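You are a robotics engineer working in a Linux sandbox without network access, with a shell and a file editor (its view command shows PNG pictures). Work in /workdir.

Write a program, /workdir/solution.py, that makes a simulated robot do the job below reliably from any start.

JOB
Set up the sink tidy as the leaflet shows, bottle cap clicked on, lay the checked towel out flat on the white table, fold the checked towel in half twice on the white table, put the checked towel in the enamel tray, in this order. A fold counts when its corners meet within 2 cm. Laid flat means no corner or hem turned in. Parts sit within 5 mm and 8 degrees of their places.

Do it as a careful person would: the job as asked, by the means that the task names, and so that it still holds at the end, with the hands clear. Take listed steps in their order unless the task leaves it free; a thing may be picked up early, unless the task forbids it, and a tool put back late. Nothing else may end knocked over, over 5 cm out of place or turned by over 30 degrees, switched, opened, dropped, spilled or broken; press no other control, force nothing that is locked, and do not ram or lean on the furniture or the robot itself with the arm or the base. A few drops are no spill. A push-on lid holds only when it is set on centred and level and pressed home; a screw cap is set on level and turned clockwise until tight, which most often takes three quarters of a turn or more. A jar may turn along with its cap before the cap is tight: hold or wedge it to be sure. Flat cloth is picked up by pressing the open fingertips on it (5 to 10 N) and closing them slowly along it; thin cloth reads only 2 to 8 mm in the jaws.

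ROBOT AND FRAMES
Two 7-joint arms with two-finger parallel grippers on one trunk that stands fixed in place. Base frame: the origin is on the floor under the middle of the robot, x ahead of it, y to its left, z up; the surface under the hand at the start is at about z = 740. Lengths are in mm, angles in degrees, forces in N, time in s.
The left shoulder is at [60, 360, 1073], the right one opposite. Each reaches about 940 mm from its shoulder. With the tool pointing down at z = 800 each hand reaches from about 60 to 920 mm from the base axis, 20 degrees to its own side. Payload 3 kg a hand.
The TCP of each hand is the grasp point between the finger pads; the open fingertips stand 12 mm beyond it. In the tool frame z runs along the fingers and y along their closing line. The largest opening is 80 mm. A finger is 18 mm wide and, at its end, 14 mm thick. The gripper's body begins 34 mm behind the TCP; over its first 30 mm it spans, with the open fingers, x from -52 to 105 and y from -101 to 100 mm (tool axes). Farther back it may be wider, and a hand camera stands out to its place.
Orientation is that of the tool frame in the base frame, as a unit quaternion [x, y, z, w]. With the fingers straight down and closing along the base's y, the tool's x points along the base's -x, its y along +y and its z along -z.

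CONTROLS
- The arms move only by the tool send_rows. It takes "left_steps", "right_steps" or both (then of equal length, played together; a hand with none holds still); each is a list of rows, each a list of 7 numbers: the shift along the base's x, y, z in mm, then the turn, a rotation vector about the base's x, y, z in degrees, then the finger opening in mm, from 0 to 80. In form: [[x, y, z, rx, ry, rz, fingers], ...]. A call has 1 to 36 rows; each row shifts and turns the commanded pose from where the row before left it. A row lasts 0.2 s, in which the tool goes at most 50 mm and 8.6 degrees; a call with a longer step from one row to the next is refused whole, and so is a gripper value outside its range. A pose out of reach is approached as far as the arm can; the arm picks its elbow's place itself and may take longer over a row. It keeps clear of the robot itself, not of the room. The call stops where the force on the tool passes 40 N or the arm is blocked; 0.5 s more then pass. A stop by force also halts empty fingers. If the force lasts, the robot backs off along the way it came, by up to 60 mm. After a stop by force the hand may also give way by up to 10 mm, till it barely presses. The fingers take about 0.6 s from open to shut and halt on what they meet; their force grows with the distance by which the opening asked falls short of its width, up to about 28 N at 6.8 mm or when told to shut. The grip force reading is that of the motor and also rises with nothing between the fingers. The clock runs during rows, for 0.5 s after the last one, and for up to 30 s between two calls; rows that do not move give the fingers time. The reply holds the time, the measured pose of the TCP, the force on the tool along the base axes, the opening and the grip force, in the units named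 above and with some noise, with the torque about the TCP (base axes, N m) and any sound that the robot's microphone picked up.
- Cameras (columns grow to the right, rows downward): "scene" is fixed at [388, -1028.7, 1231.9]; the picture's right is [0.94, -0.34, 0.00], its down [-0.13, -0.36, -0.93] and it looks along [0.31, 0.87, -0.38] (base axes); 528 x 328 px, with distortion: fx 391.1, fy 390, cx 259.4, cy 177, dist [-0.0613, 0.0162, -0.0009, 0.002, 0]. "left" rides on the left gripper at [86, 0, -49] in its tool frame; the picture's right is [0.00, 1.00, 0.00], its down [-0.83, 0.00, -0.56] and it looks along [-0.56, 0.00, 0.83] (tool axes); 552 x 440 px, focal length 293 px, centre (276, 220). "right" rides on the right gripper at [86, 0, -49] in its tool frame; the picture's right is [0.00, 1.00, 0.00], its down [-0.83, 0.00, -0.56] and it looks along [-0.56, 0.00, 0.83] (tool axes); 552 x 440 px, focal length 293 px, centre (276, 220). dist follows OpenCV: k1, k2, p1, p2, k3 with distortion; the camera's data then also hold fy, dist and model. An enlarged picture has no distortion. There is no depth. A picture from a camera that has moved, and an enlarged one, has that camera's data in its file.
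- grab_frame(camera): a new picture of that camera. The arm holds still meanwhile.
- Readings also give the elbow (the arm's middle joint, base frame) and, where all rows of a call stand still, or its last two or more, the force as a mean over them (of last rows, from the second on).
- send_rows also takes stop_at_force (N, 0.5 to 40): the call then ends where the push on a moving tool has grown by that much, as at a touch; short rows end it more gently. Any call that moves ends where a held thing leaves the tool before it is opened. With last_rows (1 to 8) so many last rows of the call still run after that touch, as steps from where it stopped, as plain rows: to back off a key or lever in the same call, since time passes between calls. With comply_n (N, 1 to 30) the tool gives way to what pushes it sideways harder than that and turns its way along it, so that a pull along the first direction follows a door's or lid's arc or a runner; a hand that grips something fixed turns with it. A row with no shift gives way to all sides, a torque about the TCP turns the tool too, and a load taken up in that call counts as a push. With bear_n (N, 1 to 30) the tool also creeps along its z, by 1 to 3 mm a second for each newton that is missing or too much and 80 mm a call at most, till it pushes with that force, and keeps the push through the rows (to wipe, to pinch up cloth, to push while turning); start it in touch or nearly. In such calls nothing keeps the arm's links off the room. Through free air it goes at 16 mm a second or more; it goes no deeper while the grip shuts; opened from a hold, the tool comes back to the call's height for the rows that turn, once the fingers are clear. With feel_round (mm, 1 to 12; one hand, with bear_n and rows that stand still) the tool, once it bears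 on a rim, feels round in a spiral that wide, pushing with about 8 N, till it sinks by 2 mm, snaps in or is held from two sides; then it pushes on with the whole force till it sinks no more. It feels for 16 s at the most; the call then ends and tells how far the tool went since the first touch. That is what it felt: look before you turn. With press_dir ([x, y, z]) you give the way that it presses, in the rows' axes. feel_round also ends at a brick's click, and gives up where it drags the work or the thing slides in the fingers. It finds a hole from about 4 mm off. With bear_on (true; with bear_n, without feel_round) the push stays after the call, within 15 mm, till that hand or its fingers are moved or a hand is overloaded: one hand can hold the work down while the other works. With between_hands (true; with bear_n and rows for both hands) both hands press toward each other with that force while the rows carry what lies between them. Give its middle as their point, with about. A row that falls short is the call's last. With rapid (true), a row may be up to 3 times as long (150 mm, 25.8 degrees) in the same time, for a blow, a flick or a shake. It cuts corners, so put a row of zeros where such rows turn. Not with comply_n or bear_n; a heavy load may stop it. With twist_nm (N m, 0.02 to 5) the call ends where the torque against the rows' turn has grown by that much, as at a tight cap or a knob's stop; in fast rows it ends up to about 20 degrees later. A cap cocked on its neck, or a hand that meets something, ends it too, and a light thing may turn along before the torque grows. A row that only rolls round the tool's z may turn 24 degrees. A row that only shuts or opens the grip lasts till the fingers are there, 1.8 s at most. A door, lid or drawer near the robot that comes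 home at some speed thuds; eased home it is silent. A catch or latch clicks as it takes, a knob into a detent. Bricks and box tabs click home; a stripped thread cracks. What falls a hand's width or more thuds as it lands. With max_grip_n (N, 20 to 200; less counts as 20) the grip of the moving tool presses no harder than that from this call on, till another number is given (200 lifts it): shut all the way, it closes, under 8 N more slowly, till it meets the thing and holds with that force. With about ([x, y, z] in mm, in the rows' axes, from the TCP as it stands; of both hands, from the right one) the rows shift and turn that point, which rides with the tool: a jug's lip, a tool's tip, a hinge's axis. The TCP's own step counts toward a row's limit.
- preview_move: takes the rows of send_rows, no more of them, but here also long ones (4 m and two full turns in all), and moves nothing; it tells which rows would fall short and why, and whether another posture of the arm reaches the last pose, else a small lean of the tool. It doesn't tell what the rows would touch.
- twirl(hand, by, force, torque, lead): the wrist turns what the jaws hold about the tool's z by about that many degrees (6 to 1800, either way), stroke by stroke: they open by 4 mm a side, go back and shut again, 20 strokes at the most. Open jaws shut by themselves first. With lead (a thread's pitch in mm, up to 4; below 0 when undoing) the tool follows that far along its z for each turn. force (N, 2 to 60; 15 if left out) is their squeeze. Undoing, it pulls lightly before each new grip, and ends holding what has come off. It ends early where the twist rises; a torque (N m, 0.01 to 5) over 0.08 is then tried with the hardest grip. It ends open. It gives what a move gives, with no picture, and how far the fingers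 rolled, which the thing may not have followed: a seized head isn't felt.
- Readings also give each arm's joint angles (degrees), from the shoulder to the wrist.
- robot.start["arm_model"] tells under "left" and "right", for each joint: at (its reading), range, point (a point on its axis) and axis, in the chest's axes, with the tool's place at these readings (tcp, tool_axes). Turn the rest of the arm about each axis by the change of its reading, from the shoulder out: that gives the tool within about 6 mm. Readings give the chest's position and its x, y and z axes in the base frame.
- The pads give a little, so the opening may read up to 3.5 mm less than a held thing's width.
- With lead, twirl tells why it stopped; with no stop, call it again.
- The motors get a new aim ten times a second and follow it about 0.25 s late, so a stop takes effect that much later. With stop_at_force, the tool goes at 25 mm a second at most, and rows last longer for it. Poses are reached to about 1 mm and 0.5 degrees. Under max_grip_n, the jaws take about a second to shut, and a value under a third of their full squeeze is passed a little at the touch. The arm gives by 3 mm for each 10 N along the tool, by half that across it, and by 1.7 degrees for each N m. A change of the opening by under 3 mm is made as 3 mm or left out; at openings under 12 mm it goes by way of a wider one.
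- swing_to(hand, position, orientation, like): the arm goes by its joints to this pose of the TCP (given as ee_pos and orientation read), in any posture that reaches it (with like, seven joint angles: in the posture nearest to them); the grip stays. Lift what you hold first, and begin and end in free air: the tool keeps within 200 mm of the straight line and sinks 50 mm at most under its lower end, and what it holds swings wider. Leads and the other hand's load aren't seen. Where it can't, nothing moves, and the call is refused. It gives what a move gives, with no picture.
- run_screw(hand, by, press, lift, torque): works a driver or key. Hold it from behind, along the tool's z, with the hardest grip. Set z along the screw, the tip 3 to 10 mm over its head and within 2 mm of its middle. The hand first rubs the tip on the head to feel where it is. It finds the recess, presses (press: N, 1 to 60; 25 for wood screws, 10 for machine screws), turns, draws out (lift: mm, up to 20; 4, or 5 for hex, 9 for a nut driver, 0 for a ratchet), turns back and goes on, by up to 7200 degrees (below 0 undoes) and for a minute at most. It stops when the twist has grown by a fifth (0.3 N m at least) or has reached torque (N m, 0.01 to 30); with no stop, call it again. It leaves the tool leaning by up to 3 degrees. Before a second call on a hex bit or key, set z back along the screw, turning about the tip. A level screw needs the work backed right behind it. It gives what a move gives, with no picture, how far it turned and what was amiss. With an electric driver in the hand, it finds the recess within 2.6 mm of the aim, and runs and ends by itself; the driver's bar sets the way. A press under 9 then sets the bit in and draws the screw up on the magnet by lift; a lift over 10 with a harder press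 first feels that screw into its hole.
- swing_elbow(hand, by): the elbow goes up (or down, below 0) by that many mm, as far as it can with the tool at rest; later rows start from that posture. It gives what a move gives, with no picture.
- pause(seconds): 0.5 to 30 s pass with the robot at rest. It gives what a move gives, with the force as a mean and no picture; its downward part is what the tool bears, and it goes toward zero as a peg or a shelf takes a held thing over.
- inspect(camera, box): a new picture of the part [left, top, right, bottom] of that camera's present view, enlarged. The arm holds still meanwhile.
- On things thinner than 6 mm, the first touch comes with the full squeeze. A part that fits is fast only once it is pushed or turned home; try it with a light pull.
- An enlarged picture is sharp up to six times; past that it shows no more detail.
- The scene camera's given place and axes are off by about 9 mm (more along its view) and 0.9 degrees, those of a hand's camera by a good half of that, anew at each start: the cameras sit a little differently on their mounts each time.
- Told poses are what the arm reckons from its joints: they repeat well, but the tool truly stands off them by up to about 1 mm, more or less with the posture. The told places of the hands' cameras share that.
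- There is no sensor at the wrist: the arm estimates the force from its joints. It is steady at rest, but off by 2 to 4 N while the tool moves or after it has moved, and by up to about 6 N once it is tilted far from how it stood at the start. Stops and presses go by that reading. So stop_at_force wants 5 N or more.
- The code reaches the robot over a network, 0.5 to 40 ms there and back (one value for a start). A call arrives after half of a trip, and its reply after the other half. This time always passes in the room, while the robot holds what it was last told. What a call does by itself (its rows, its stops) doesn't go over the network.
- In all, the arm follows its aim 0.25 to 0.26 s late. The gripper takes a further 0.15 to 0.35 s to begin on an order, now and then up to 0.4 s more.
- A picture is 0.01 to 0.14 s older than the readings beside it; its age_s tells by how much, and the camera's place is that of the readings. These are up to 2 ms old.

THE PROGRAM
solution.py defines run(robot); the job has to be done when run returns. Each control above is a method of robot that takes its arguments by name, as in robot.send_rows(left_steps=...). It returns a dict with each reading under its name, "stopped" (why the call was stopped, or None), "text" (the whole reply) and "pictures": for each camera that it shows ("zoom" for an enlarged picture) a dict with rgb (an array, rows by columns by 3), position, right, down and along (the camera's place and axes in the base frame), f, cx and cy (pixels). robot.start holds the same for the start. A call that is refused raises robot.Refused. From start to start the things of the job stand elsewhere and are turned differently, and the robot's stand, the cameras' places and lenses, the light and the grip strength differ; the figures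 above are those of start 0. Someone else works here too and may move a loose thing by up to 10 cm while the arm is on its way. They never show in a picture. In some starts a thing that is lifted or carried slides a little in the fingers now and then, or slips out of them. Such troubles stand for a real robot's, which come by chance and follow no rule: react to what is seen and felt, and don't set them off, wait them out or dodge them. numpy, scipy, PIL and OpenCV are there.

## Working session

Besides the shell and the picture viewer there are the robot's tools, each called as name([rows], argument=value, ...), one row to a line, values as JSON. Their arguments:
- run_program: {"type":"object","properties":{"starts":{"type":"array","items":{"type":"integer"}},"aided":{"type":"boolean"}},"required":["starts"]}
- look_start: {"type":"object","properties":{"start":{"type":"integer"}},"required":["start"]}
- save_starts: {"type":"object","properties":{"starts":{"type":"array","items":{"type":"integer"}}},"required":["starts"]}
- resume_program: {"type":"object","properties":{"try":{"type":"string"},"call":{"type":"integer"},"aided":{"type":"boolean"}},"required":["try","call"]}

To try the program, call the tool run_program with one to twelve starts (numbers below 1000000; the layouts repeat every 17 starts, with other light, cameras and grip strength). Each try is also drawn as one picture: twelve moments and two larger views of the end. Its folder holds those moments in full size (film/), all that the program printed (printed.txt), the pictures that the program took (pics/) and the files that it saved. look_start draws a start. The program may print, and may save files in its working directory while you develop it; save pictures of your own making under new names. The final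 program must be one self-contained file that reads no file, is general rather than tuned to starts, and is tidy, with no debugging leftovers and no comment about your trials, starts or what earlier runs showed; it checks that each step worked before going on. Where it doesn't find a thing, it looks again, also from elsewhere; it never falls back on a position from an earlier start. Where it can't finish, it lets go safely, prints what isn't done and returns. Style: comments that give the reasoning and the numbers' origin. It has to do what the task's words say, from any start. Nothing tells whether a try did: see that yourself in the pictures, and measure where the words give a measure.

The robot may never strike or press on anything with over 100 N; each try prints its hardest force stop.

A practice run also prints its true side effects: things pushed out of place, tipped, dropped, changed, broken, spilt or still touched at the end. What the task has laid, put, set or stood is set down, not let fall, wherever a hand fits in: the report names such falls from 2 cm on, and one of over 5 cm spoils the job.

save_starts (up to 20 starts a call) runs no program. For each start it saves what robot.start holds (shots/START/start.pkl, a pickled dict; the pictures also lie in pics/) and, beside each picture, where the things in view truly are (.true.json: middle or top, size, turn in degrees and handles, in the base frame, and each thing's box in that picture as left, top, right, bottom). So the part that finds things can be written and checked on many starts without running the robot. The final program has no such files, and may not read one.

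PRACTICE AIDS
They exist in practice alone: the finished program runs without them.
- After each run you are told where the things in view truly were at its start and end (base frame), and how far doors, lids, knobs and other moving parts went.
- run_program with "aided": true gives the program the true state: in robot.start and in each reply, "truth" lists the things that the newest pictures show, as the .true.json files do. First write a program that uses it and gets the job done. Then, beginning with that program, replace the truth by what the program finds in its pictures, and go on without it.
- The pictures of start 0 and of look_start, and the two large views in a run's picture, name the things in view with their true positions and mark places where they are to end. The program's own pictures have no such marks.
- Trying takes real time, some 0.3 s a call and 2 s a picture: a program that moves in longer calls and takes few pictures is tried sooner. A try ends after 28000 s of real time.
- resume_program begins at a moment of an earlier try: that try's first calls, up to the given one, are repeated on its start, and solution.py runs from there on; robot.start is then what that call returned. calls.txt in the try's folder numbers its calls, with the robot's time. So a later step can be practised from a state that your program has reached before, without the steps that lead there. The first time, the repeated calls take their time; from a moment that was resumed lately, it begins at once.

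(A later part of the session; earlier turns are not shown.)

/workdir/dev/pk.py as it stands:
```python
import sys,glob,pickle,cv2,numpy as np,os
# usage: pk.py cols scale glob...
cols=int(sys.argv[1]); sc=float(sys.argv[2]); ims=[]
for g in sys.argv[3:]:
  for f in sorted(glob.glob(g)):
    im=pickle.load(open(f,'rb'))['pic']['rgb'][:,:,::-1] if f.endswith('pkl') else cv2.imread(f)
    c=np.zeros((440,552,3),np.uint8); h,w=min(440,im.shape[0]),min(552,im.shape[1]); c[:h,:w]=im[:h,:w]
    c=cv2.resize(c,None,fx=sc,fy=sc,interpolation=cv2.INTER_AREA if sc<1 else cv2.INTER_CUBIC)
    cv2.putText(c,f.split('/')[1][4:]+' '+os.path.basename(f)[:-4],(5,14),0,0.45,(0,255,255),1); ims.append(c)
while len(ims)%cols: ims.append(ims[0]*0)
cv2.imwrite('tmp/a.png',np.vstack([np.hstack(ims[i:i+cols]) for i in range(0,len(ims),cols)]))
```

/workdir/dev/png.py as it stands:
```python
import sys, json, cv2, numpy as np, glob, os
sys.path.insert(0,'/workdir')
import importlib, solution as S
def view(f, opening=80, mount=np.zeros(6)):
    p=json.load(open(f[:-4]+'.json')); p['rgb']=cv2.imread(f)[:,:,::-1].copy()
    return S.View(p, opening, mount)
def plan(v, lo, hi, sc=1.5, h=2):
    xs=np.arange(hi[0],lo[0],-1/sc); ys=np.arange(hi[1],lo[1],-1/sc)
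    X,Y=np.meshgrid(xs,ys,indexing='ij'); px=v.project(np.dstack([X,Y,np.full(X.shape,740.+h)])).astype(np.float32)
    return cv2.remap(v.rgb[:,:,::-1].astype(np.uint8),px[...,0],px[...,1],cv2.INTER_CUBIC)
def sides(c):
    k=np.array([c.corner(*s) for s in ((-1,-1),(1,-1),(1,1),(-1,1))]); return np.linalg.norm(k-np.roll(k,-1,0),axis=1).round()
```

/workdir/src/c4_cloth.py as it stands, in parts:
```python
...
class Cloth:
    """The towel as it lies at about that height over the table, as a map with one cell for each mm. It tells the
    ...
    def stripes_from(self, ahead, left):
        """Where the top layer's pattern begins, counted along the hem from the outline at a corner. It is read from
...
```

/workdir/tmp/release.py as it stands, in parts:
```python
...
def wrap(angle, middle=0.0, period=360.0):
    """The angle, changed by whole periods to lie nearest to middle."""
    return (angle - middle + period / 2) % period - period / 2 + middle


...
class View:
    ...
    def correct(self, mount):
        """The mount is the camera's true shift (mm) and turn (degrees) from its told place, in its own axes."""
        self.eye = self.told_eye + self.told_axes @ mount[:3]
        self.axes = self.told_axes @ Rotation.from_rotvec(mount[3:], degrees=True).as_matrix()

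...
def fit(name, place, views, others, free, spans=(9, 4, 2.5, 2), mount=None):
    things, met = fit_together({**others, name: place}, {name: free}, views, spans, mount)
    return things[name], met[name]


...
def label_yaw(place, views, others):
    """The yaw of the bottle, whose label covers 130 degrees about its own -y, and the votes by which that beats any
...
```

View /workdir/tmp/a.png

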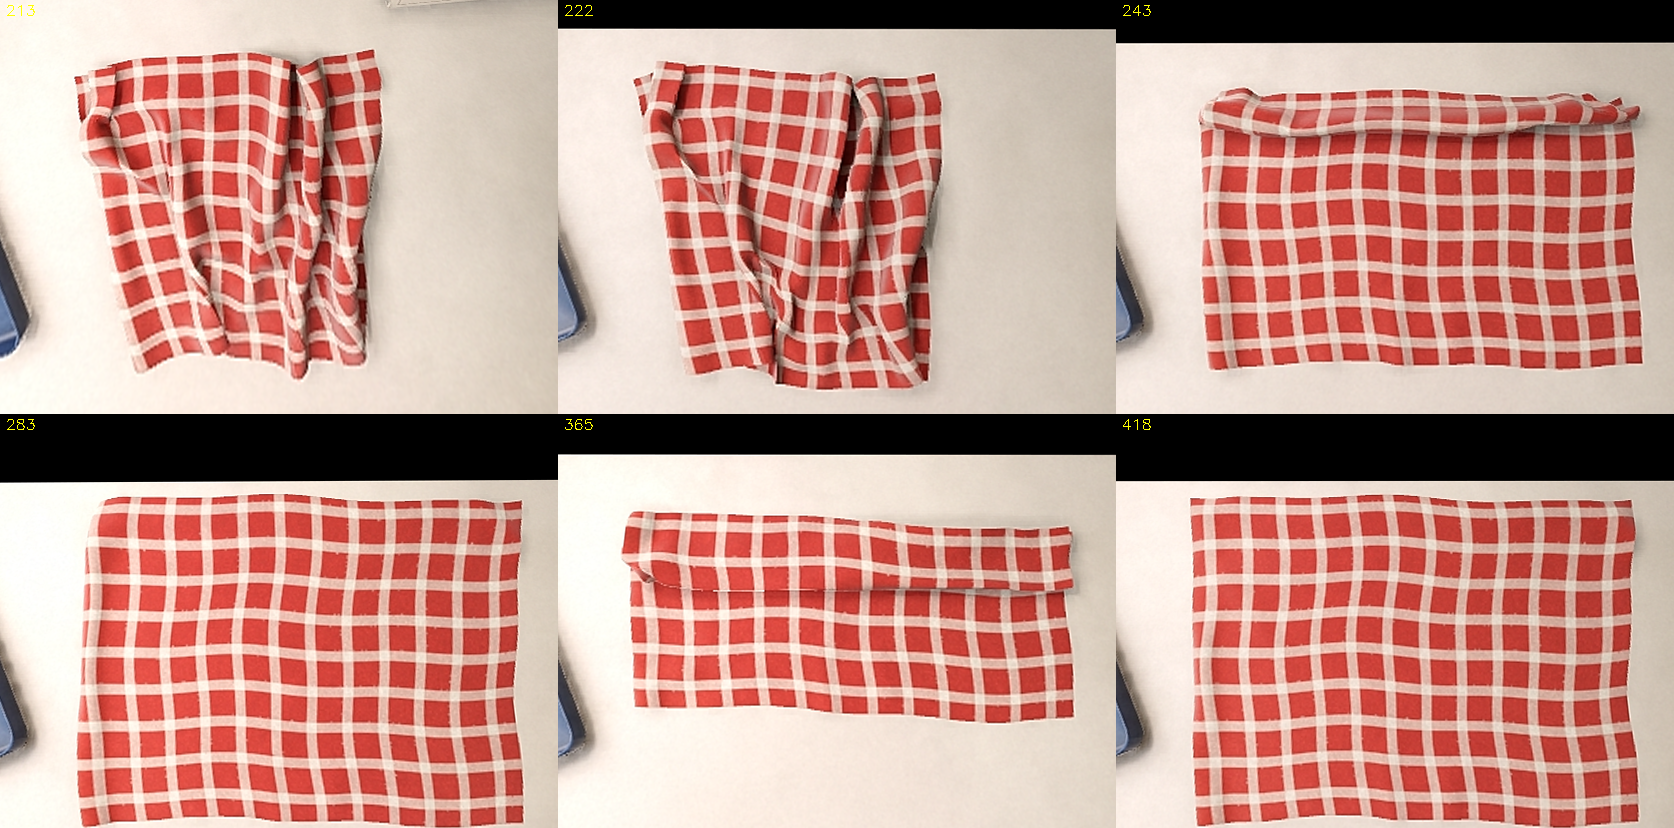

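```bash
cd /workdir && for s in 101 107 109 103 111; do echo $s; ls runs/071_start$s/pics/*.png | xargs -n1 basename | sed 's/.png//' | tr '\n' ' '; echo; done; sed -n '/^def label_yaw/,/^def /p' src/c3_find.py
```

```text
101
000_left 000_right 000_scene 002_left 003_right 005_left 006_right 009_left 010_right 012_left 013_right 016_right 018_right 022_right 024_right 027_left 029_left 032_left 035_left 039_right 048_right 059_right 062_right 065_right 068_right 071_right 079_right 092_right 095_right 101_right 109_right 112_right 114_right 116_right 119_right 121_right 129_right 136_right 139_right 142_right 145_right 147_right 150_right 153_right 156_right 159_right 162_right 164_right 167_right 174_right 183_right 185_left 193_left 195_left 203_left 220_left 230_left 234_left 243_left 257_left 259_right 265_right 284_left 286_left 294_left 306_left 308_left 315_left 319_left 
107
000_left 000_right 000_scene 002_left 003_right 005_left 006_right 009_left 010_right 012_left 013_right 016_right 018_right 021_right 023_right 026_left 028_left 031_left 033_left 036_right 044_right 055_right 057_right 060_right 062_right 065_right 073_right 079_right 081_right 090_right 096_right 098_right 101_right 109_right 117_right 119_right 121_right 124_right 126_right 128_right 136_right 145_right 148_left 155_left 159_left 170_left 194_left 205_left 207_left 217_left 235_left 238_right 244_right 265_left 268_left 275_left 290_left 301_left 312_left 315_left 317_left 319_left 322_left 324_left 332_left 335_left 
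109
000_left 000_right 000_scene 002_left 003_right 005_left 006_right 009_left 010_right 012_left 013_right 016_right 018_right 021_right 023_right 026_left 028_left 031_left 033_left 036_right 044_right 054_right 057_right 059_right 062_right 065_right 073_right 079_right 081_right 090_right 098_right 101_right 103_right 105_right 114_right 122_right 124_right 127_right 130_right 132_right 138_right 147_right 150_left 157_left 161_left 169_left 199_left 208_left 211_left 222_left 237_left 239_right 246_right 266_left 268_left 276_left 288_left 299_left 301_left 308_left 312_left 
103
000_left 000_right 000_scene 002_left 003_right 005_left 006_right 009_left 010_right 012_left 013_right 016_right 018_right 022_right 024_right 027_left 029_left 033_left 035_left 038_right 040_right 043_right 047_right 050_right 052_right 056_right 059_right 067_right 077_right 079_right 082_right 085_right 088_right 096_right 101_right 104_right 112_right 119_right 122_right 124_right 128_right 130_right 133_right 139_right 145_right 147_right 150_right 152_right 155_right 158_right 163_right 172_right 174_left 182_left 185_left 197_left 208_left 231_left 242_left 253_left 269_left 271_right 278_right 296_left 309_left 313_left 320_left 332_left 343_left 345_left 352_left 354_left 
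111
000_left 000_right 000_scene 002_left 003_right 005_left 006_right 009_left 010_right 012_left 013_right 016_right 018_right 021_right 024_right 027_left 029_left 032_left 034_left 037_right 044_right 060_right 063_right 065_right 069_right 072_right 080_right 088_right 090_right 099_right 107_right 110_right 112_right 114_right 117_right 125_right 132_right 136_right 138_right 140_right 144_right 146_right 153_right 160_right 162_left 170_left 174_left 187_left 196_left 217_left 228_left 237_left 252_left 255_right 262_right 280_left 282_left 290_left 302_left 312_left 315_left 322_left 324_left 
def label_yaw(place, views, others):
    """The yaw of the bottle, whose label covers 130 degrees about its own -y, and the votes by which that beats any
    yaw more than 7 degrees off. The lead is next to nothing unless an end of the label was seen."""
    angles = np.arange(0, 360, 2)
    normals = np.c_[heading(angles).T, np.zeros(len(angles))]
    votes = np.zeros(len(angles))
    for view in views:
        for height in (41, 55, 69):
            points = place[:3] + 26.5 * normals + [0, 0, height]
            toward = view.eye - points
            distance = np.linalg.norm(toward, axis=1)
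            facing = np.maximum((toward * normals).sum(axis=1) / distance - 0.15, 0) * 200 / distance
            green = sample(view.colour('green'), view.project(points)[None])[0]
            votes += (0.5 - green) * facing * view.shows(points, {name: (at, 2) for name, at in others.items()})
    scores = ndimage.uniform_filter1d(votes, 65, mode='wrap') * 65
    best = scores.argmax()
    beside = np.abs(wrap(angles - angles[best])) > 7
    log('   label', wrap(angles[best] + 90), round(scores[best] - scores[beside].max(), 2), W['bottle'][3] if 'bottle' in W else '')  #D
    return angles[best] + 90.0, scores[best] - scores[beside].max()


def facing(name, place, views):
```

```bash
cd /workdir && cat >> dev/png.py <<'EOF'
def calib(run, hand, name, guess):
    fs=sorted(glob.glob(f'{run}/pics/*_{hand}.png'))[1:9]
    vs=[view(f) for f in fs]; mount=np.zeros(6)
    place,_=S.fit(name,guess,vs[4:],{},(0,1,3),(16,9,4,2.5,2),mount)
    for v in vs: v.correct(mount)
    place,met=S.fit(name,place,vs,{},(0,1,3),(9,4,2.5,2,2),mount)
    return place,mount,met
EOF
cat > tmp/z2.py <<'EOF'
exec(open('/workdir/dev/png.py').read())
for s,tidy,b0,b1,pre,post in ((111,(607,-199,22),(570,-459,115),(650,-200,31),(110,112,114,117),(132,136,138,140,144,146,153,160)),(103,(646,-353,104),(797,-317,29),(653,-312,109),(122,124,128,130,133),(145,147,150,152,155,158,172))):
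    run=f'runs/071_start{s}'
    place,mount,met=calib(run,'right','tidy',np.array([tidy[0],tidy[1],740,tidy[2],0,0.]))
    print(s,place.round(1),mount.round(1),met)
    for grp,b,z in ((pre,b0,740),(post,b1,746)):
        vs=[]
        for n in grp:
            v=view(f'{run}/pics/{n:03d}_right.png',80,mount); vs.append(v)
            p,m=S.fit('bottle',np.array([b[0],b[1],z,b[2],0,0.]),[v],{'tidy':place},(0,1),(12,5,2.5,2))
            print(n,p[:2].round(1),round(m,2),[round(S.wrap(x),2) for x in S.label_yaw(p,[v],{'tidy':place})],'true',b[2])
EOF
python3 tmp/z2.py; python3 dev/pk.py 4 0.75 runs/071_start111/pics/{110,112,114,117,125,132,136,138,140,144,146,153}_right.png
```

```text
111 [ 606.6 -199.5  740.    22.2    0.     0. ] [ 1.4  0.9 -6.2  0.1  0.5  0.1] 0.9805194805194806
110 [ 569.4 -459.7] 0.97 [np.float64(112.0), np.float64(1.4)] true 115
112 [ 569.4 -459.3] 0.96 [np.float64(18.0), np.float64(0.03)] true 115
114 [ 569.3 -459.5] 0.98 [np.float64(94.0), np.float64(0.38)] true 115
117 [ 569.4 -459.7] 0.96 [np.float64(72.0), np.float64(0.0)] true 115
132 [ 648.7 -199.9] 0.94 [np.float64(-38.0), np.float64(0.22)] true 31
136 [ 649.1 -199.8] 0.97 [np.float64(84.0), np.float64(0.07)] true 31
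138 [ 648.6 -200.1] 0.97 [np.float64(-2.0), np.float64(0.1)] true 31
140 [ 649. -200.] 0.91 [np.float64(12.0), np.float64(0.02)] true 31
144 [ 648.8 -199.9] 0.88 [np.float64(26.0), np.float64(1.51)] true 31
146 [ 650. -200.] 0.0 [np.float64(90.0), np.float64(0.0)] true 31
153 [ 647.6 -201.5] 0.67 [np.float64(-96.0), np.float64(0.0)] true 31
160 [ 649.  -200.8] 0.7 [np.float64(-108.0), np.float64(0.0)] true 31
103 [ 645.2 -353.6  740.   103.5    0.     0. ] [-0.1  2.  -2.5 -0.7 -0.2  0.1] 0.9206088029617442
122 [ 795.9 -317.8] 0.96 [np.float64(62.0), np.float64(0.01)] true 29
124 [ 796.3 -317.7] 0.91 [np.float64(22.0), np.float64(0.31)] true 29
128 [ 796.9 -316.8] 0.82 [np.float64(0.0), np.float64(0.0)] true 29
130 [ 796.7 -317.4] 0.81 [np.float64(74.0), np.float64(0.0)] true 29
133 [ 796.3 -317.7] 0.89 [np.float64(-14.0), np.float64(0.14)] true 29
145 [ 652.5 -312.3] 0.8 [np.float64(-44.0), np.float64(0.0)] true 109
147 [ 652.7 -312.1] 0.8 [np.float64(92.0), np.float64(0.01)] true 109
150 [ 652.4 -311.8] 0.61 [np.float64(2.0), np.float64(0.01)] true 109
152 [ 651.3 -312.4] 0.8 [np.float64(-4.0), np.float64(0.15)] true 109
155 [ 651.1 -311.6] 0.72 [np.float64(104.0), np.float64(1.57)] true 109
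158 [ 653. -312.] 0.0 [np.float64(108.0), np.float64(1.23)] true 109
172 [ 651.6 -312.8] 0.59 [np.float64(-82.0), np.float64(0.0)] true 109
```

View /workdir/tmp/a.png

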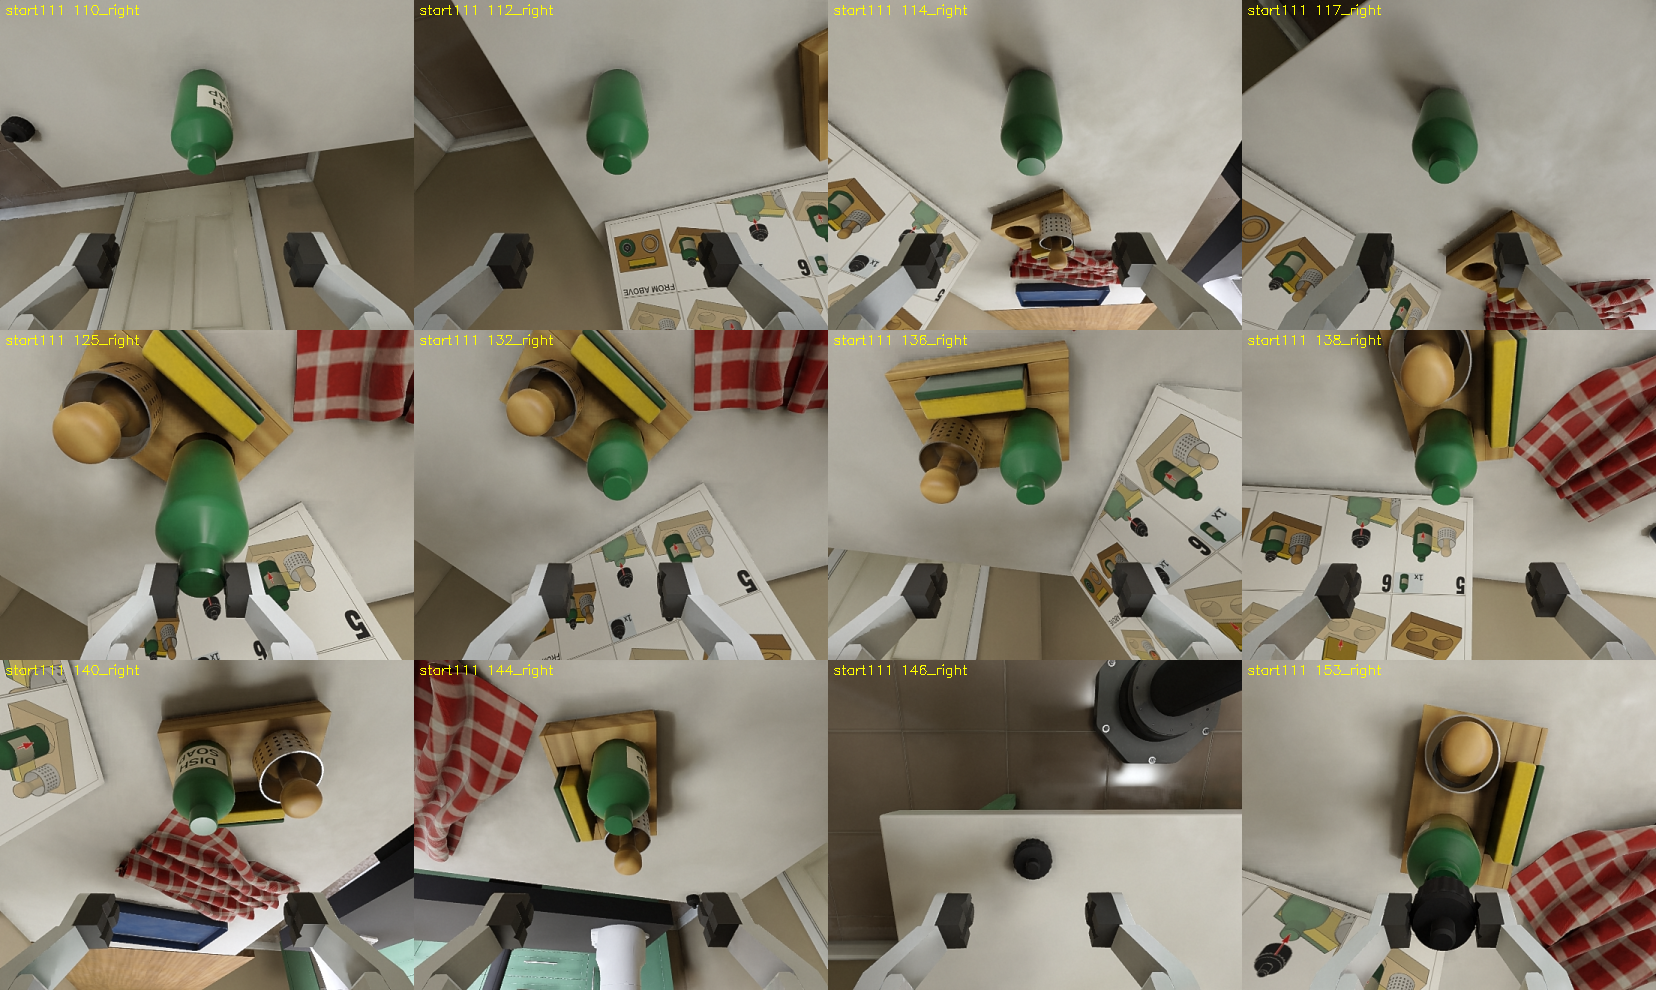

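```bash
cd /workdir && for d in runs/070_* runs/065_* runs/053_*; do echo "$d: $(grep -E '^ +label' $d/log.txt | awk '{printf "(%s %s %s) ", $2,$3,$4}') | $(grep -A1 built $d/log.txt | head -0) $(head -1 $d/printed.txt | cut -c1-300)"; done 2>/dev/null | head -40; cat src/z_dbg.py
```

```text
runs/070_start100: (-60.0 0.0 -33.0) (-32.0 1.83 -33.0) (52.0 0.08 -60.0) (-58.0 0.99 -60.0) (-58.0 2.31 -60.0)  |  [] False [([-1.4, 0.4, 0.0], 0, 0), ([-0.5, -0.3, 0.0], -18, 0), ([0.1, 0.5, 0.0], 115, 0), ([-0.5, 1.2, 0.0], -6, 0), ([-0.5, 1.2, 1.0], 106, 0)]
runs/070_start89: (54.0 0.05 -57.0) (-58.0 1.27 -57.0) (-58.0 3.03 -57.0) (-30.0 0.17 -67.0) (-68.0 1.83 -67.0) (-84.0 0.31 -87.0) (-86.0 1.14 -87.0) (-88.0 2.5 -87.0)  |  ['bottle', 'cup'] False [([0.3, 0.0, 0.0], 0, 0), ([0.5, 1.3, 0.0], 126, 0), ([1.5, 1.3, 0.0], -140, 0), ([0.5, 0.6, 0.0], 1, 0), ([0.5, 0.6, 1.0], 115, 0)]
runs/070_start90: (150.0 1.44 150.0) (148.0 1.19 150.0) (150.0 1.42 150.0) (150.0 2.52 150.0) (76.0 0.0 -125.0) (88.0 0.51 -125.0) (-122.0 0.51 -125.0) (-122.0 2.23 -125.0)  |  [] False [([-1.1, -1.3, -0.0], -1, 0), ([-0.6, -0.7, -0.0], -80, 0), ([-1.1, 0.1, -0.0], 71, 0), ([-0.3, -0.9, -0.0], 0, 0), ([-0.3, -0.9, 1.0], -155, 0)]
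runs/070_start91: (-50.0 0.0 2.0) (4.0 1.45 2.0) (4.0 1.51 2.0) (68.0 0.7 64.0) (54.0 0.16 64.0) (54.0 0.18 64.0) (56.0 0.18 64.0)  |  ['brush', 'cap', 'cup', 'sponge'] False [([1.2, 0.7, 0.0], 0, 0), ([0.2, -0.2, 0.0], 54, 0), ([-1.2, -1.9, 0.0], -75, 0), ([-0.8, -0.9, 0.0], -2, 0), ([-0.8, -0.9, 1.0], -136, 0)]
runs/070_start92: (-102.0 2.0 -104.0) (-34.0 0.16 -32.0) (-22.0 0.13 -32.0) (-30.0 1.9 -32.0)  |  [] False [([-0.0, -1.0, -0.0], 0, 0), ([1.3, -0.8, -0.0], -99, 0), ([-0.1, -0.5, -0.0], 179, 0), ([1.3, -0.6, -0.0], -1, 0), ([1.3, -0.6, 1.0], -155, 0)]
runs/070_start93: (-78.0 1.61 -78.0) (52.0 0.05 -66.0) (-64.0 0.94 -66.0) (-66.0 2.34 -66.0)  |  ['brush', 'sponge'] False [([-0.6, 0.7, 0.0], 0, 0), ([-0.4, 0.2, 0.0], 58, 0), ([-0.4, 0.2, 0.0], -41, 0), ([0.3, 1.0, 0.0], 0, 0), ([0.3, 1.0, 1.0], -127, 0)]
runs/070_start94: (114.0 1.8 115.0) (-58.0 0.36 24.0) (-32.0 0.17 24.0) (10.0 0.18 24.0) (22.0 0.93 24.0)  |  ['sponge'] False [([1.1, 1.3, 0.0], 0, 0), ([-0.6, 0.7, 0.0], 32, 0), ([0.3, 0.3, 0.0], 164, 0), ([-0.6, 1.6, 0.0], 3, 0), ([-0.6, 1.6, 1.0], 106, 0)]
runs/070_start95: (-80.0 0.52 -83.0) (-82.0 0.96 -83.0) (-84.0 2.67 -83.0) (78.0 0.75 76.0) (72.0 0.25 76.0) (74.0 0.23 76.0) (72.0 0.4 76.0)  |  [] False [([-2.0, -1.3, 0.0], 0, 0), ([-1.2, 0.0, 0.0], 38, 0), ([0.4, 1.5, 0.0], 106, 0), ([-1.4, -0.8, 0.0], 1, 0), ([-1.4, -0.8, 1.0], 7, 0)]
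runs/070_start96:  |  ['brush'] True GAVE UP the brush is not in its place
runs/070_start97: (62.0 0.0 -16.0) (-14.0 2.08 -16.0) (78.0 0.01 108.0) (64.0 0.26 108.0) (64.0 0.22 108.0) (106.0 0.41 108.0)  |  ['brush', 'cap'] True [([1.6, 0.7, 0.0], 0, 0), ([-0.0, -0.6, 0.0], -42, 0), ([1.2, -0.1, 0.0], 166, 0), ([-1.2, 0.1, 0.0], -2, 0), ([-1.2, 0.1, 1.0], -55, 0)]
runs/070_start98: (104.0 0.61 108.0) (102.0 0.61 108.0) (108.0 1.64 108.0) (-2.0 0.08 -99.0) (-98.0 0.02 -99.0) (-98.0 1.28 -99.0) (-98.0 3.28 -99.0) (-84.0 0.64 -87.0) (-84.0 0.81 -87.0) (-88.0 2.19 -87.0)  |  ['bottle', 'brush', 'sponge'] True [([-1.5, 0.2, -0.0], 0, 0), ([0.8, -0.4, -0.0], 175, 0), ([-0.2, -0.3, -0.0], -64, 0), ([1.0, 0.2, -0.0], -1, 0), ([1.0, 0.2, 1.0], -45, 0)]
runs/070_start99: (-132.0 1.59 -135.0) (82.0 1.14 86.0) (80.0 0.4 86.0) (-12.0 0.25 86.0) (60.0 0.22 86.0)  |  ['brush', 'cup'] True [([-1.3, 1.0, 0.0], 0, 0), ([0.6, -1.4, 0.0], 133, 0), ([0.5, 0.6, 0.0], 1, 0), ([0.6, -0.6, 0.0], -2, 0), ([0.6, -0.6, 1.0], 172, 0)]
runs/065_start77: (114.0 2.06 115.0) (-52.0 0.19 24.0) (-14.0 0.1 24.0) (10.0 0.24 24.0) (22.0 1.48 24.0)  |  [([-1.0, -1.1, 0.0], 0, 0), ([-0.1, -0.6, 0.0], 31, 0), ([0.3, 0.3, 0.0], 164, 0), ([-0.4, -0.7, 0.0], 2, 0), ([-0.4, -0.7, 1.0], 107, 0)]
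runs/065_start78: (-80.0 0.55 -83.0) (-82.0 0.98 -83.0) (-86.0 2.01 -83.0) (82.0 0.33 78.0) (76.0 0.18 78.0) (76.0 0.23 78.0) (76.0 0.44 78.0)  |  [([-1.1, -1.1, 0.0], 0, 0), ([0.7, 0.6, 0.0], 38, 0), ([-1.0, -0.9, 0.0], 106, 0), ([0.8, -1.3, 0.0], 3, 0), ([0.8, -1.3, 1.0], 7, 0)]
runs/065_start79: (70.0 1.1 74.0) (70.0 1.06 74.0) (76.0 1.38 74.0) (76.0 1.83 74.0) (-88.0 1.27 -92.0) (-90.0 1.47 -92.0) (-94.0 1.86 -92.0)  |  [([2.0, 0.0, 0.0], 0, 0), ([1.0, 0.0, 0.0], -40, 0), ([-0.0, -1.0, 0.0], -141, 0), ([1.0, -0.0, 0.0], -2, 0), ([1.0, -0.0, 1.0], -135, 0)]
runs/065_start80: (-52.0 0.03 -16.0) (-14.0 1.74 -16.0) (78.0 0.03 109.0) (64.0 0.26 109.0) (64.0 0.24 109.0) (106.0 0.16 109.0)  |  [([-0.9, 0.8, 0.0], -1, 0), ([0.0, 1.0, 0.0], -44, 0), ([0.4, 1.9, 0.0], 161, 0), ([-0.5, -0.9, 0.0], -2, 0), ([-0.5, -0.9, 1.0], -92, 0)]
runs/065_start81: (104.0 0.87 108.0) (104.0 0.83 108.0) (110.0 1.34 108.0) (110.0 2.0 108.0) (-88.0 0.25 -88.0) (-88.0 0.79 -88.0) (-90.0 2.08 -88.0)  |  [([1.5, -0.0, -0.0], 0, 0), ([0.8, -0.4, -0.0], 165, 0), ([0.9, 1.6, -0.0], -104, 0), ([-1.0, 0.3, -0.0], -2, 0), ([-1.0, 0.3, 1.0], -35, 0)]
runs/065_start82: (-132.0 1.71 -135.0) (80.0 1.15 85.0) (-12.0 0.14 85.0) (-10.0 0.27 85.0) (74.0 0.21 85.0)  |  [([-0.3, 0.0, 0.0], 0, 0), ([0.5, -0.4, 0.0], 156, 0), ([-1.5, -0.4, 0.0], -5, 0), ([-0.4, -1.7, 0.0], -1, 0), ([-0.4, -1.7, 1.0], 173, 0)]
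runs/065_start83: (52.0 0.0 -33.0) (-30.0 1.64 -33.0) (50.0 0.08 -59.0) (-56.0 1.57 -59.0)  |  [([-0.8, 1.2, 0.0], 0, 0), ([-0.5, -0.3, 0.0], -18, 0), ([0.1, 0.5, 0.0], 115, 0), ([-1.1, 0.4, 0.0], -4, 0), ([-1.1, 0.4, 1.0], 107, 0)]
runs/065_start84: (70.0 0.0 51.0) (42.0 0.01 51.0) (50.0 0.5 51.0) (50.0 2.24 51.0) (60.0 0.16 -45.0) (-44.0 1.6 -45.0)  |  [([-2.0, 0.0, 0.0], 0, 0), ([-0.1, 0.5, 0.0], -14, 0), ([-0.8, -0.2, 0.0], 100, 0), ([0.4, 1.1, 0.0], 2, 0), ([0.4, 1.1, 1.0], -164, 0)]
runs/065_start85: (-144.0 1.36 -146.0) (-146.0 2.95 -146.0) (154.0 1.41 154.0) (152.0 1.32 154.0) (18.0 0.14 154.0) (154.0 1.51 154.0)  |  [([0.4, -0.2, 0.0], 0, 0), ([-0.5, -1.1, 0.0], 77, 0), ([-0.1, 0.3, 0.0], -32, 0), ([-1.1, -0.0, 0.0], 1, 0), ([-1.1, -0.0, 1.0], -15, 0)]
runs/065_start86: (-50.0 0.0 29.0) (30.0 0.19 29.0) (28.0 0.58 29.0) (28.0 1.26 29.0) (92.0 0.06 105.0) (72.0 0.3 105.0) (72.0 0.31 105.0) (82.0 0.1 105.0)  |  [([1.2, 1.8, 0.0], 0, 0), ([-0.0, -0.0, 0.0], 13, 0), ([0.7, 2.9, 0.0], 149, 0), ([0.3, 0.0, 0.0], 1, 0), ([0.3, 0.0, 1.0], 11, 0)]
runs/065_start87: (-166.0 0.03 -179.0) (178.0 0.7 -179.0) (178.0 0.69 -179.0) (-178.0 1.04 -179.0) (84.0 0.19 89.0) (20.0 0.25 89.0) (20.0 0.31 89.0) (84.0 0.51 89.0)  |  [([-1.7, 2.0, 0.0], 0, 0), ([0.3, -0.7, 0.0], 156, 0), ([-0.7, -0.7, 0.0], -77, 0), ([0.3, -0.3, 0.0], 0, 0), ([0.3, -0.3, 1.0], -89, 0)]
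runs/065_start88: (78.0 0.68 81.0) (78.0 0.65 81.0) (82.0 1.54 81.0) (108.0 0.0 179.0) (88.0 0.19 179.0) (32.0 0.43 179.0) (-180.0 1.89 179.0)  |  [([-1.0, -1.0, 0.0], 0, 0), ([0.0, 0.0, 0.0], -17, 0), ([0.0, 1.0, 0.0], 5, 0), ([-1.0, 1.0, 0.0], 1, 0), ([-1.0, 1.0, 1.0], 169, 0)]
runs/053_start41: (-102.0 1.78 -104.0) (-32.0 0.1 -33.0) (-28.0 0.39 -33.0) (-30.0 1.58 -33.0)  |  [([0.3, 0.4, -0.0], 0, 0), ([1.6, 0.5, -0.0], -99, 0), ([0.3, 0.9, -0.0], -180, 0), ([-0.6, 0.6, -0.0], -2, 0), ([-0.6, 0.6, 1.0], -152, 0)]
runs/053_start42: (-76.0 1.56 -78.0) (48.0 0.01 -68.0) (-68.0 0.98 -68.0) (-70.0 2.32 -68.0)  |  [([-2.4, 1.5, 0.0], 0, 0), ([0.5, -0.3, 0.0], 59, 0), ([-0.4, 0.2, 0.0], -174, 0), ([0.3, 1.0, 0.0], -2, 0), ([0.3, 1.0, 1.0], -129, 0)]
runs/053_start43: (112.0 1.54 115.0) (-54.0 0.26 26.0) (16.0 0.09 26.0) (16.0 0.13 26.0) (22.0 1.6 26.0)  |  [([-0.9, 0.2, 0.0], -1, 0), ([1.0, 0.6, 0.0], 21, 0), ([-0.3, 0.1, 0.0], 164, 0), ([1.4, 1.0, 0.0], 3, 0), ([1.4, 1.0, 1.0], 126, 0)]
runs/053_start44: (-80.0 0.73 -83.0) (-82.0 0.97 -83.0) (-84.0 2.81 -83.0) (78.0 0.79 76.0) (66.0 0.07 76.0) (66.0 0.09 76.0) (72.0 0.09 76.0)  |  [([1.9, 1.0, 0.0], 1, 0), ([-0.3, 0.6, 0.0], 39, 0), ([0.0, -0.4, 0.0], 107, 0), ([0.2, -0.9, 0.0], 2, 0), ([0.2, -0.9, 1.0], 8, 0)]
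runs/053_start45: (70.0 0.99 74.0) (-72.0 0.31 74.0) (74.0 1.86 74.0) (-88.0 0.87 -90.0) (-88.0 1.01 -90.0) (-92.0 1.88 -90.0)  |  [([-1.0, 1.0, 0.0], 0, 0), ([-1.0, 0.0, 0.0], -40, 0), ([0.0, 1.0, 0.0], -141, 0), ([-1.0, -1.0, 0.0], -1, 0), ([-1.0, -1.0, 1.0], -113, 0)]
runs/053_start46: (62.0 0.0 -16.0) (-14.0 1.85 -16.0) (78.0 0.01 109.0) (60.0 0.06 109.0) (58.0 0.1 109.0) (106.0 0.45 109.0)  |  [([-1.6, -1.1, 0.0], 0, 0), ([-0.3, 0.0, 0.0], -44, 0), ([0.0, 1.0, 0.0], 161, 0), ([-0.9, -1.9, 0.0], -2, 0), ([-0.9, -1.9, 1.0], -92, 0)]
runs/053_start47: (106.0 0.46 108.0) (104.0 0.42 108.0) (108.0 1.9 108.0) (-86.0 0.47 -87.0) (-86.0 0.6 -87.0) (-86.0 2.04 -87.0)  |  [([0.4, -0.9, -0.0], 0, 0), ([0.8, -0.4, -0.0], -168, 0), ([0.8, -0.4, -0.0], -93, 0), ([-0.1, -0.8, -0.0], -1, 0), ([-0.1, -0.8, 1.0], -45, 0)]
runs/053_start48:  |  Not done: setting up the sink tidy, laying the towel flat, folding it twice, putting it in the tray; the fallen cup cannot be reached.
runs/053_start49: (-60.0 0.0 -33.0) (-30.0 1.64 -33.0) (-74.0 0.0 -22.0) (-64.0 0.11 -22.0) (-42.0 0.16 -22.0) (-24.0 0.79 -22.0)  |  Not done: setting up the sink tidy, laying the towel flat, folding it twice, putting it in the tray; the fallen cap cannot be reached.
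runs/053_start50: (-44.0 0.04 51.0) (40.0 0.26 51.0) (52.0 0.96 51.0) (50.0 3.34 51.0) (62.0 0.1 -46.0) (-44.0 1.74 -46.0)  |  [([-0.7, 2.2, 0.0], 0, 0), ([-0.3, 1.2, 0.0], -14, 0), ([-0.3, 1.2, 0.0], 100, 0), ([0.2, 0.4, 0.0], 0, 0), ([0.2, 0.4, 1.0], -166, 0)]
runs/053_start51: (-146.0 1.45 -146.0) (-146.0 3.25 -146.0) (156.0 1.59 154.0)  |  [([0.4, -0.2, 0.0], 1, 0), ([-1.0, -0.2, 0.0], 83, 0), ([-0.1, 0.3, 0.0], -32, 0), ([0.7, 0.9, 0.0], 1, 0), ([0.7, 0.9, 1.0], -27, 0)]
runs/053_start52: (-54.0 0.0 29.0) (24.0 0.24 29.0) (20.0 0.36 29.0) (26.0 0.68 29.0) (90.0 0.01 107.0) (72.0 0.6 107.0) (72.0 0.59 107.0) (82.0 0.16 107.0)  |  [([-0.0, 1.1, 0.0], 0, 0), ([-0.0, -0.0, 0.0], 12, 0), ([0.2, 0.9, 0.0], 149, 0), ([-0.9, -0.7, 0.0], 3, 0), ([-0.9, -0.7, 1.0], 11, 0)]
import pickle
NAMES = {'tidy': 'sink tidy', 'sponge': 'dish sponge', 'cup': 'brush cup', 'brush': 'pot brush', 'bottle': 'soap bottle', 'cap': 'bottle cap', 'tray': 'enamel tray', 'leaflet': 'sink tidy leaflet'}
def log(*a):
    with open('log.txt', 'a') as f: print(*a, file=f)
class Dbg:
    n = 0
TRUTH = {}; W = {}
import sys
def caller(skip=('look', 'orbit', 'overview', 'far_views', 'keep', 'report', 'caller', '<listcomp>', '<genexpr>')):
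    fr = sys._getframe(1)
    while fr.f_code.co_name in skip: fr = fr.f_back
    n = fr.f_locals.get('name')
    return fr.f_code.co_name + ('_' + n if isinstance(n, str) else '')
def keep(rig, picture, name=None):
    Dbg.n += 1
    truth(rig); name = name or caller()
    pickle.dump({'pic': picture, 'truth': rig.state.get('truth'), 'state': {k: v for k, v in rig.state.items() if k not in ('pictures', 'arm_model')}}, open(f'{Dbg.n:03d}_{name}.pkl', 'wb'))
def snap(rig, cam, name='snap'):
    keep(rig, rig.call('grab_frame', camera=cam)['pictures'][cam], name)
def truth(rig):
    TRUTH.update({t['name']: t for t in rig.state.get('truth') or []})
    for k, n in NAMES.items():
        if n in TRUTH:
            t = TRUTH[n]; p = np.array([*t['centre'][:2], t['foot_top_z'][0], t['yaw'], 0, 0], float)
            if k == 'leaflet': p[:2] -= 96 * heading(p[3] + 90)
            W[k] = p
    return TRUTH
def tw(rig, tag=''):
    t = truth(rig).get('checked towel')
    if not t: log(f"  [{rig.state['time_s']:.0f}] {tag}"); return None
    c = np.array(t['own_corners'])
    log(f"  [{rig.state['time_s']:.0f}] towel {tag}", c.round().astype(int).tolist(), t['top_z'], t['lies_open'], 'sides', sides(c), 'spread', spread4(c), 'w', rig.width('left'), rig.width('right'))
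    return c
def sides(t): return [round(np.linalg.norm(t[i] - t[i - 1])) for i in (1, 2, 3, 0)]
def spread4(t): return round(max(np.linalg.norm(a - b) for a in t for b in t))
def T(self, tag, cam='left'):
    if TRUTH: snap(self.rig, cam, tag); tw(self.rig, tag)
def report(self):
    tag = caller(); t = tw(self.rig, tag); c = self.cloth
    if c.area: log('   cloth', c.area, c.checks, c.whole, c.size.round(), round(c.turn), [c.corner(*s).astype(int).tolist() for s in ((-1, -1), (1, -1), (1, 1), (-1, 1))])
    if t is None: return
    if tag == 'fold_first': print('F1', (t[1] - t[0])[:2].astype(int), (t[2] - t[3])[:2].astype(int), end='; ')
    if tag in ('fold_second', 'load', 'put_in_tray', 'even_out'): print(tag[-4:], spread4(t), (t - t[1])[[0, 2, 3], :2].astype(int).tolist(), end='; ')
def rel(self, tag):
    if 'checked towel' in TRUTH:
        t = np.array(TRUTH['checked towel']['own_corners']); log('   rel', tag, (t - t[1])[2:].astype(int).tolist())
def tray_truth(self):
    if 'tray' in W: log('   tray', W['tray'].round().tolist(), self.room.things['tray'].round().tolist())
def say(rig, tag, hands=HANDS):
    log(f"[{rig.state['time_s']:.0f}] {tag}:", '; '.join(f"{h[0]} p={rig.measured(h)[:3].round(1).tolist()} F={rig.force(h).tolist()} w={rig.width(h)}" for h in hands))
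def errors(room, *names):
    log('   err', *[f"{n} {np.r_[(to_base(p, middle_of(n))[:2] - (TRUTH[NAMES[n]]['centre'][:2] if n != 'leaflet' else W[n][:2])), wrap(p[3] - W[n][3], 0, 180 if n == 'tray' else 360) if n not in ('cup', 'cap', 'brush') else 0].round(1).tolist()}" + (f" rest {p[4:]} true {TRUTH[NAMES[n]]['tilt']}" if p[4:].any() or TRUTH[NAMES[n]]['tilt'] > 5 else '') for n, p in room.things.items() if n in W and (not names or n in names)])
def seated(rig, name):
    if name not in W: return ''
    return 'true', (to_own(W['tidy'], W[name][:3]) - SEATS[name]).round(1).tolist(), round(wrap(W[name][3] - W['tidy'][3])), TRUTH[NAMES[name]]['tilt']
```

```bash
cd /workdir && cat > tmp/z3.py <<'EOF'
exec(open('/workdir/dev/png.py').read())
rows=[]
for s,ns in ((107,(235,265,268,312,315,324,335)),(109,(237,266,268,288,299,301,312)),(101,(257,284,286,306,308,315,319)),(103,(269,296,309,320,343,345,354))):
    ims=[]
    for n in ns:
        v=view(f'runs/071_start{s}/pics/{n}_left.png'); c=S.Cloth(v,7)
        if not c.area: m=np.array([500,100])
        else: m=c.middle
        im=plan(v,m-[130,170],m+[130,170],0.8,7)[:208,:272]; cv2.putText(im,f'{s} {n}',(5,15),0,.5,(0,255,255),1); ims.append(im)
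        print(s,n,c.area and (c.size.round(),round(c.turn),c.whole))
    rows.append(np.hstack(ims))
cv2.imwrite('tmp/a.png',np.vstack(rows))
EOF
python3 tmp/z3.py
```

```text
107 235 (array([185., 524.]), 1, np.True_)
107 265 (array([178., 263.]), 2, np.True_)
107 268 0
107 312 (array([194., 265.]), 5, np.True_)
107 315 (array([195., 259.]), 3, np.False_)
107 324 (array([194., 258.]), 3, np.False_)
107 335 (array([259., 191.]), -7, np.True_)
109 237 (array([184., 521.]), 0, np.True_)
109 266 (array([180., 271.]), 3, np.True_)
109 268 (array([42., 15.]), 13, np.False_)
109 288 (array([187., 269.]), 5, np.True_)
109 299 (array([190., 268.]), 6, np.True_)
109 301 (array([183., 247.]), -1, np.False_)
109 312 (array([267., 182.]), 14, np.True_)
101 257 (array([185., 524.]), 1, np.True_)
101 284 (array([181., 258.]), 2, np.True_)
101 286 0
101 306 (array([190., 262.]), 8, np.True_)
101 308 (array([194., 216.]), 3, np.False_)
101 315 (array([219., 190.]), -11, np.False_)
101 319 (array([260., 183.]), -6, np.True_)
103 269 (array([188., 530.]), 0, np.True_)
103 296 (array([191., 261.]), 1, np.True_)
103 309 (array([189., 263.]), 0, np.True_)
103 320 0
103 343 (array([187., 272.]), 0, np.True_)
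103 345 (array([187., 225.]), 0, np.False_)
103 354 (array([269., 187.]), 11, np.True_)
```

View /workdir/tmp/a.png

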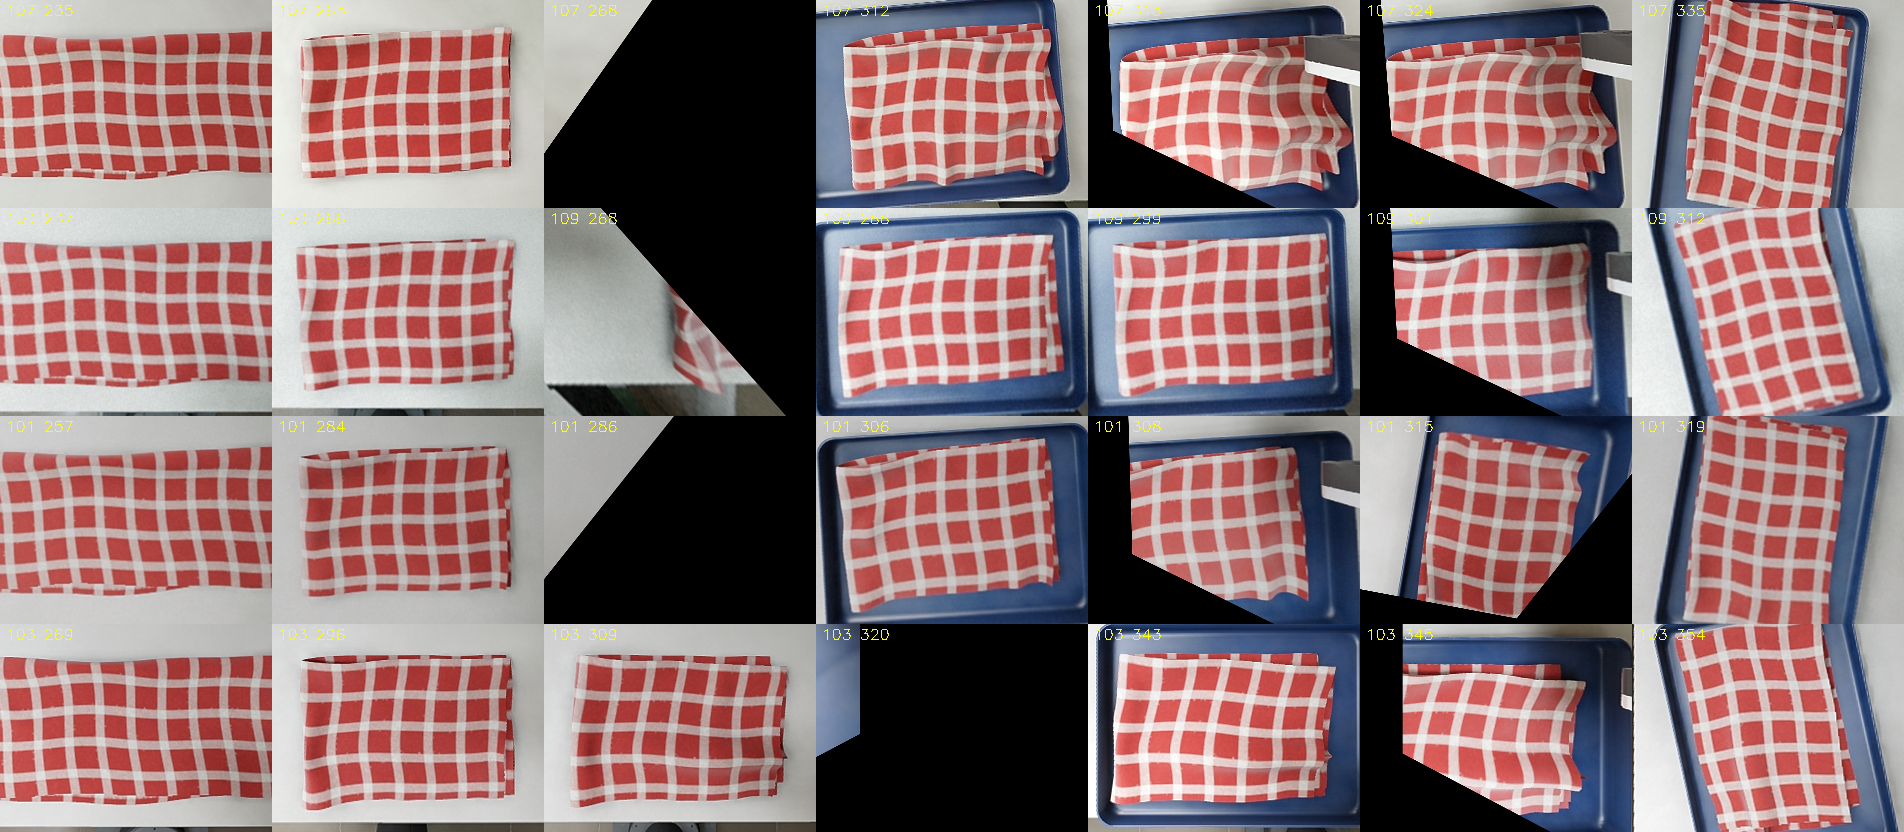

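```bash
cd /workdir && cat > tmp/z3.py <<'EOF'
exec(open('/workdir/dev/png.py').read())
ims=[]
for s,n,st in ((107,265,205),(107,290,0),(107,301,0),(107,312,0),(109,266,222),(109,288,0),(109,299,0),(101,306,243)):
    v=view(f'runs/071_start{s}/pics/{n}_left.png'); c=S.Cloth(v,7 if n<285 else 11.5)
    if st:
        f={107:217}.get(s,st); stripes=S.Cloth(view(f'runs/071_start{s}/pics/{f}_left.png'),2.4).stripes_from(1,1)
    m=c.middle
    im=plan(v,m-[115,155],m+[115,155],1.5,9)[:340,:460]; lag=S.wrap(c.stripes_from(-1,-1)-stripes+1,19,41)
    cv2.putText(im,f'{s} {n} lag {lag:.0f}',(5,15),0,.5,(0,255,255),1); ims.append(im)
cv2.imwrite('tmp/a.png',np.vstack([np.hstack(ims[:4]),np.hstack(ims[4:])]))
EOF
python3 tmp/z3.py; sed -n '262,336p' runs/071_start107/calls.txt | tr '\n' ';'
```

```text
262 532.6 s send_rows;263 533.4 s send_rows;264 535.3 s send_rows;265 537.0 s send_rows;266 540.7 s send_rows;267 543.8 s send_rows;268 552.1 s send_rows;269 554.1 s send_rows;270 558.1 s send_rows;271 558.1 s grab_frame;272 562.3 s send_rows;273 562.3 s grab_frame;274 566.9 s send_rows;275 566.9 s grab_frame;276 571.5 s send_rows;277 571.5 s grab_frame;278 576.0 s send_rows;279 578.5 s swing_to;280 578.5 s grab_frame;281 585.0 s send_rows;282 585.0 s grab_frame;283 586.6 s send_rows;284 587.7 s send_rows;285 591.2 s send_rows;286 592.1 s send_rows;287 593.4 s send_rows;288 594.7 s send_rows;289 594.7 s grab_frame;290 601.4 s send_rows;291 603.2 s swing_to;292 603.2 s grab_frame;293 604.6 s send_rows;294 605.5 s send_rows;295 610.4 s send_rows;
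```

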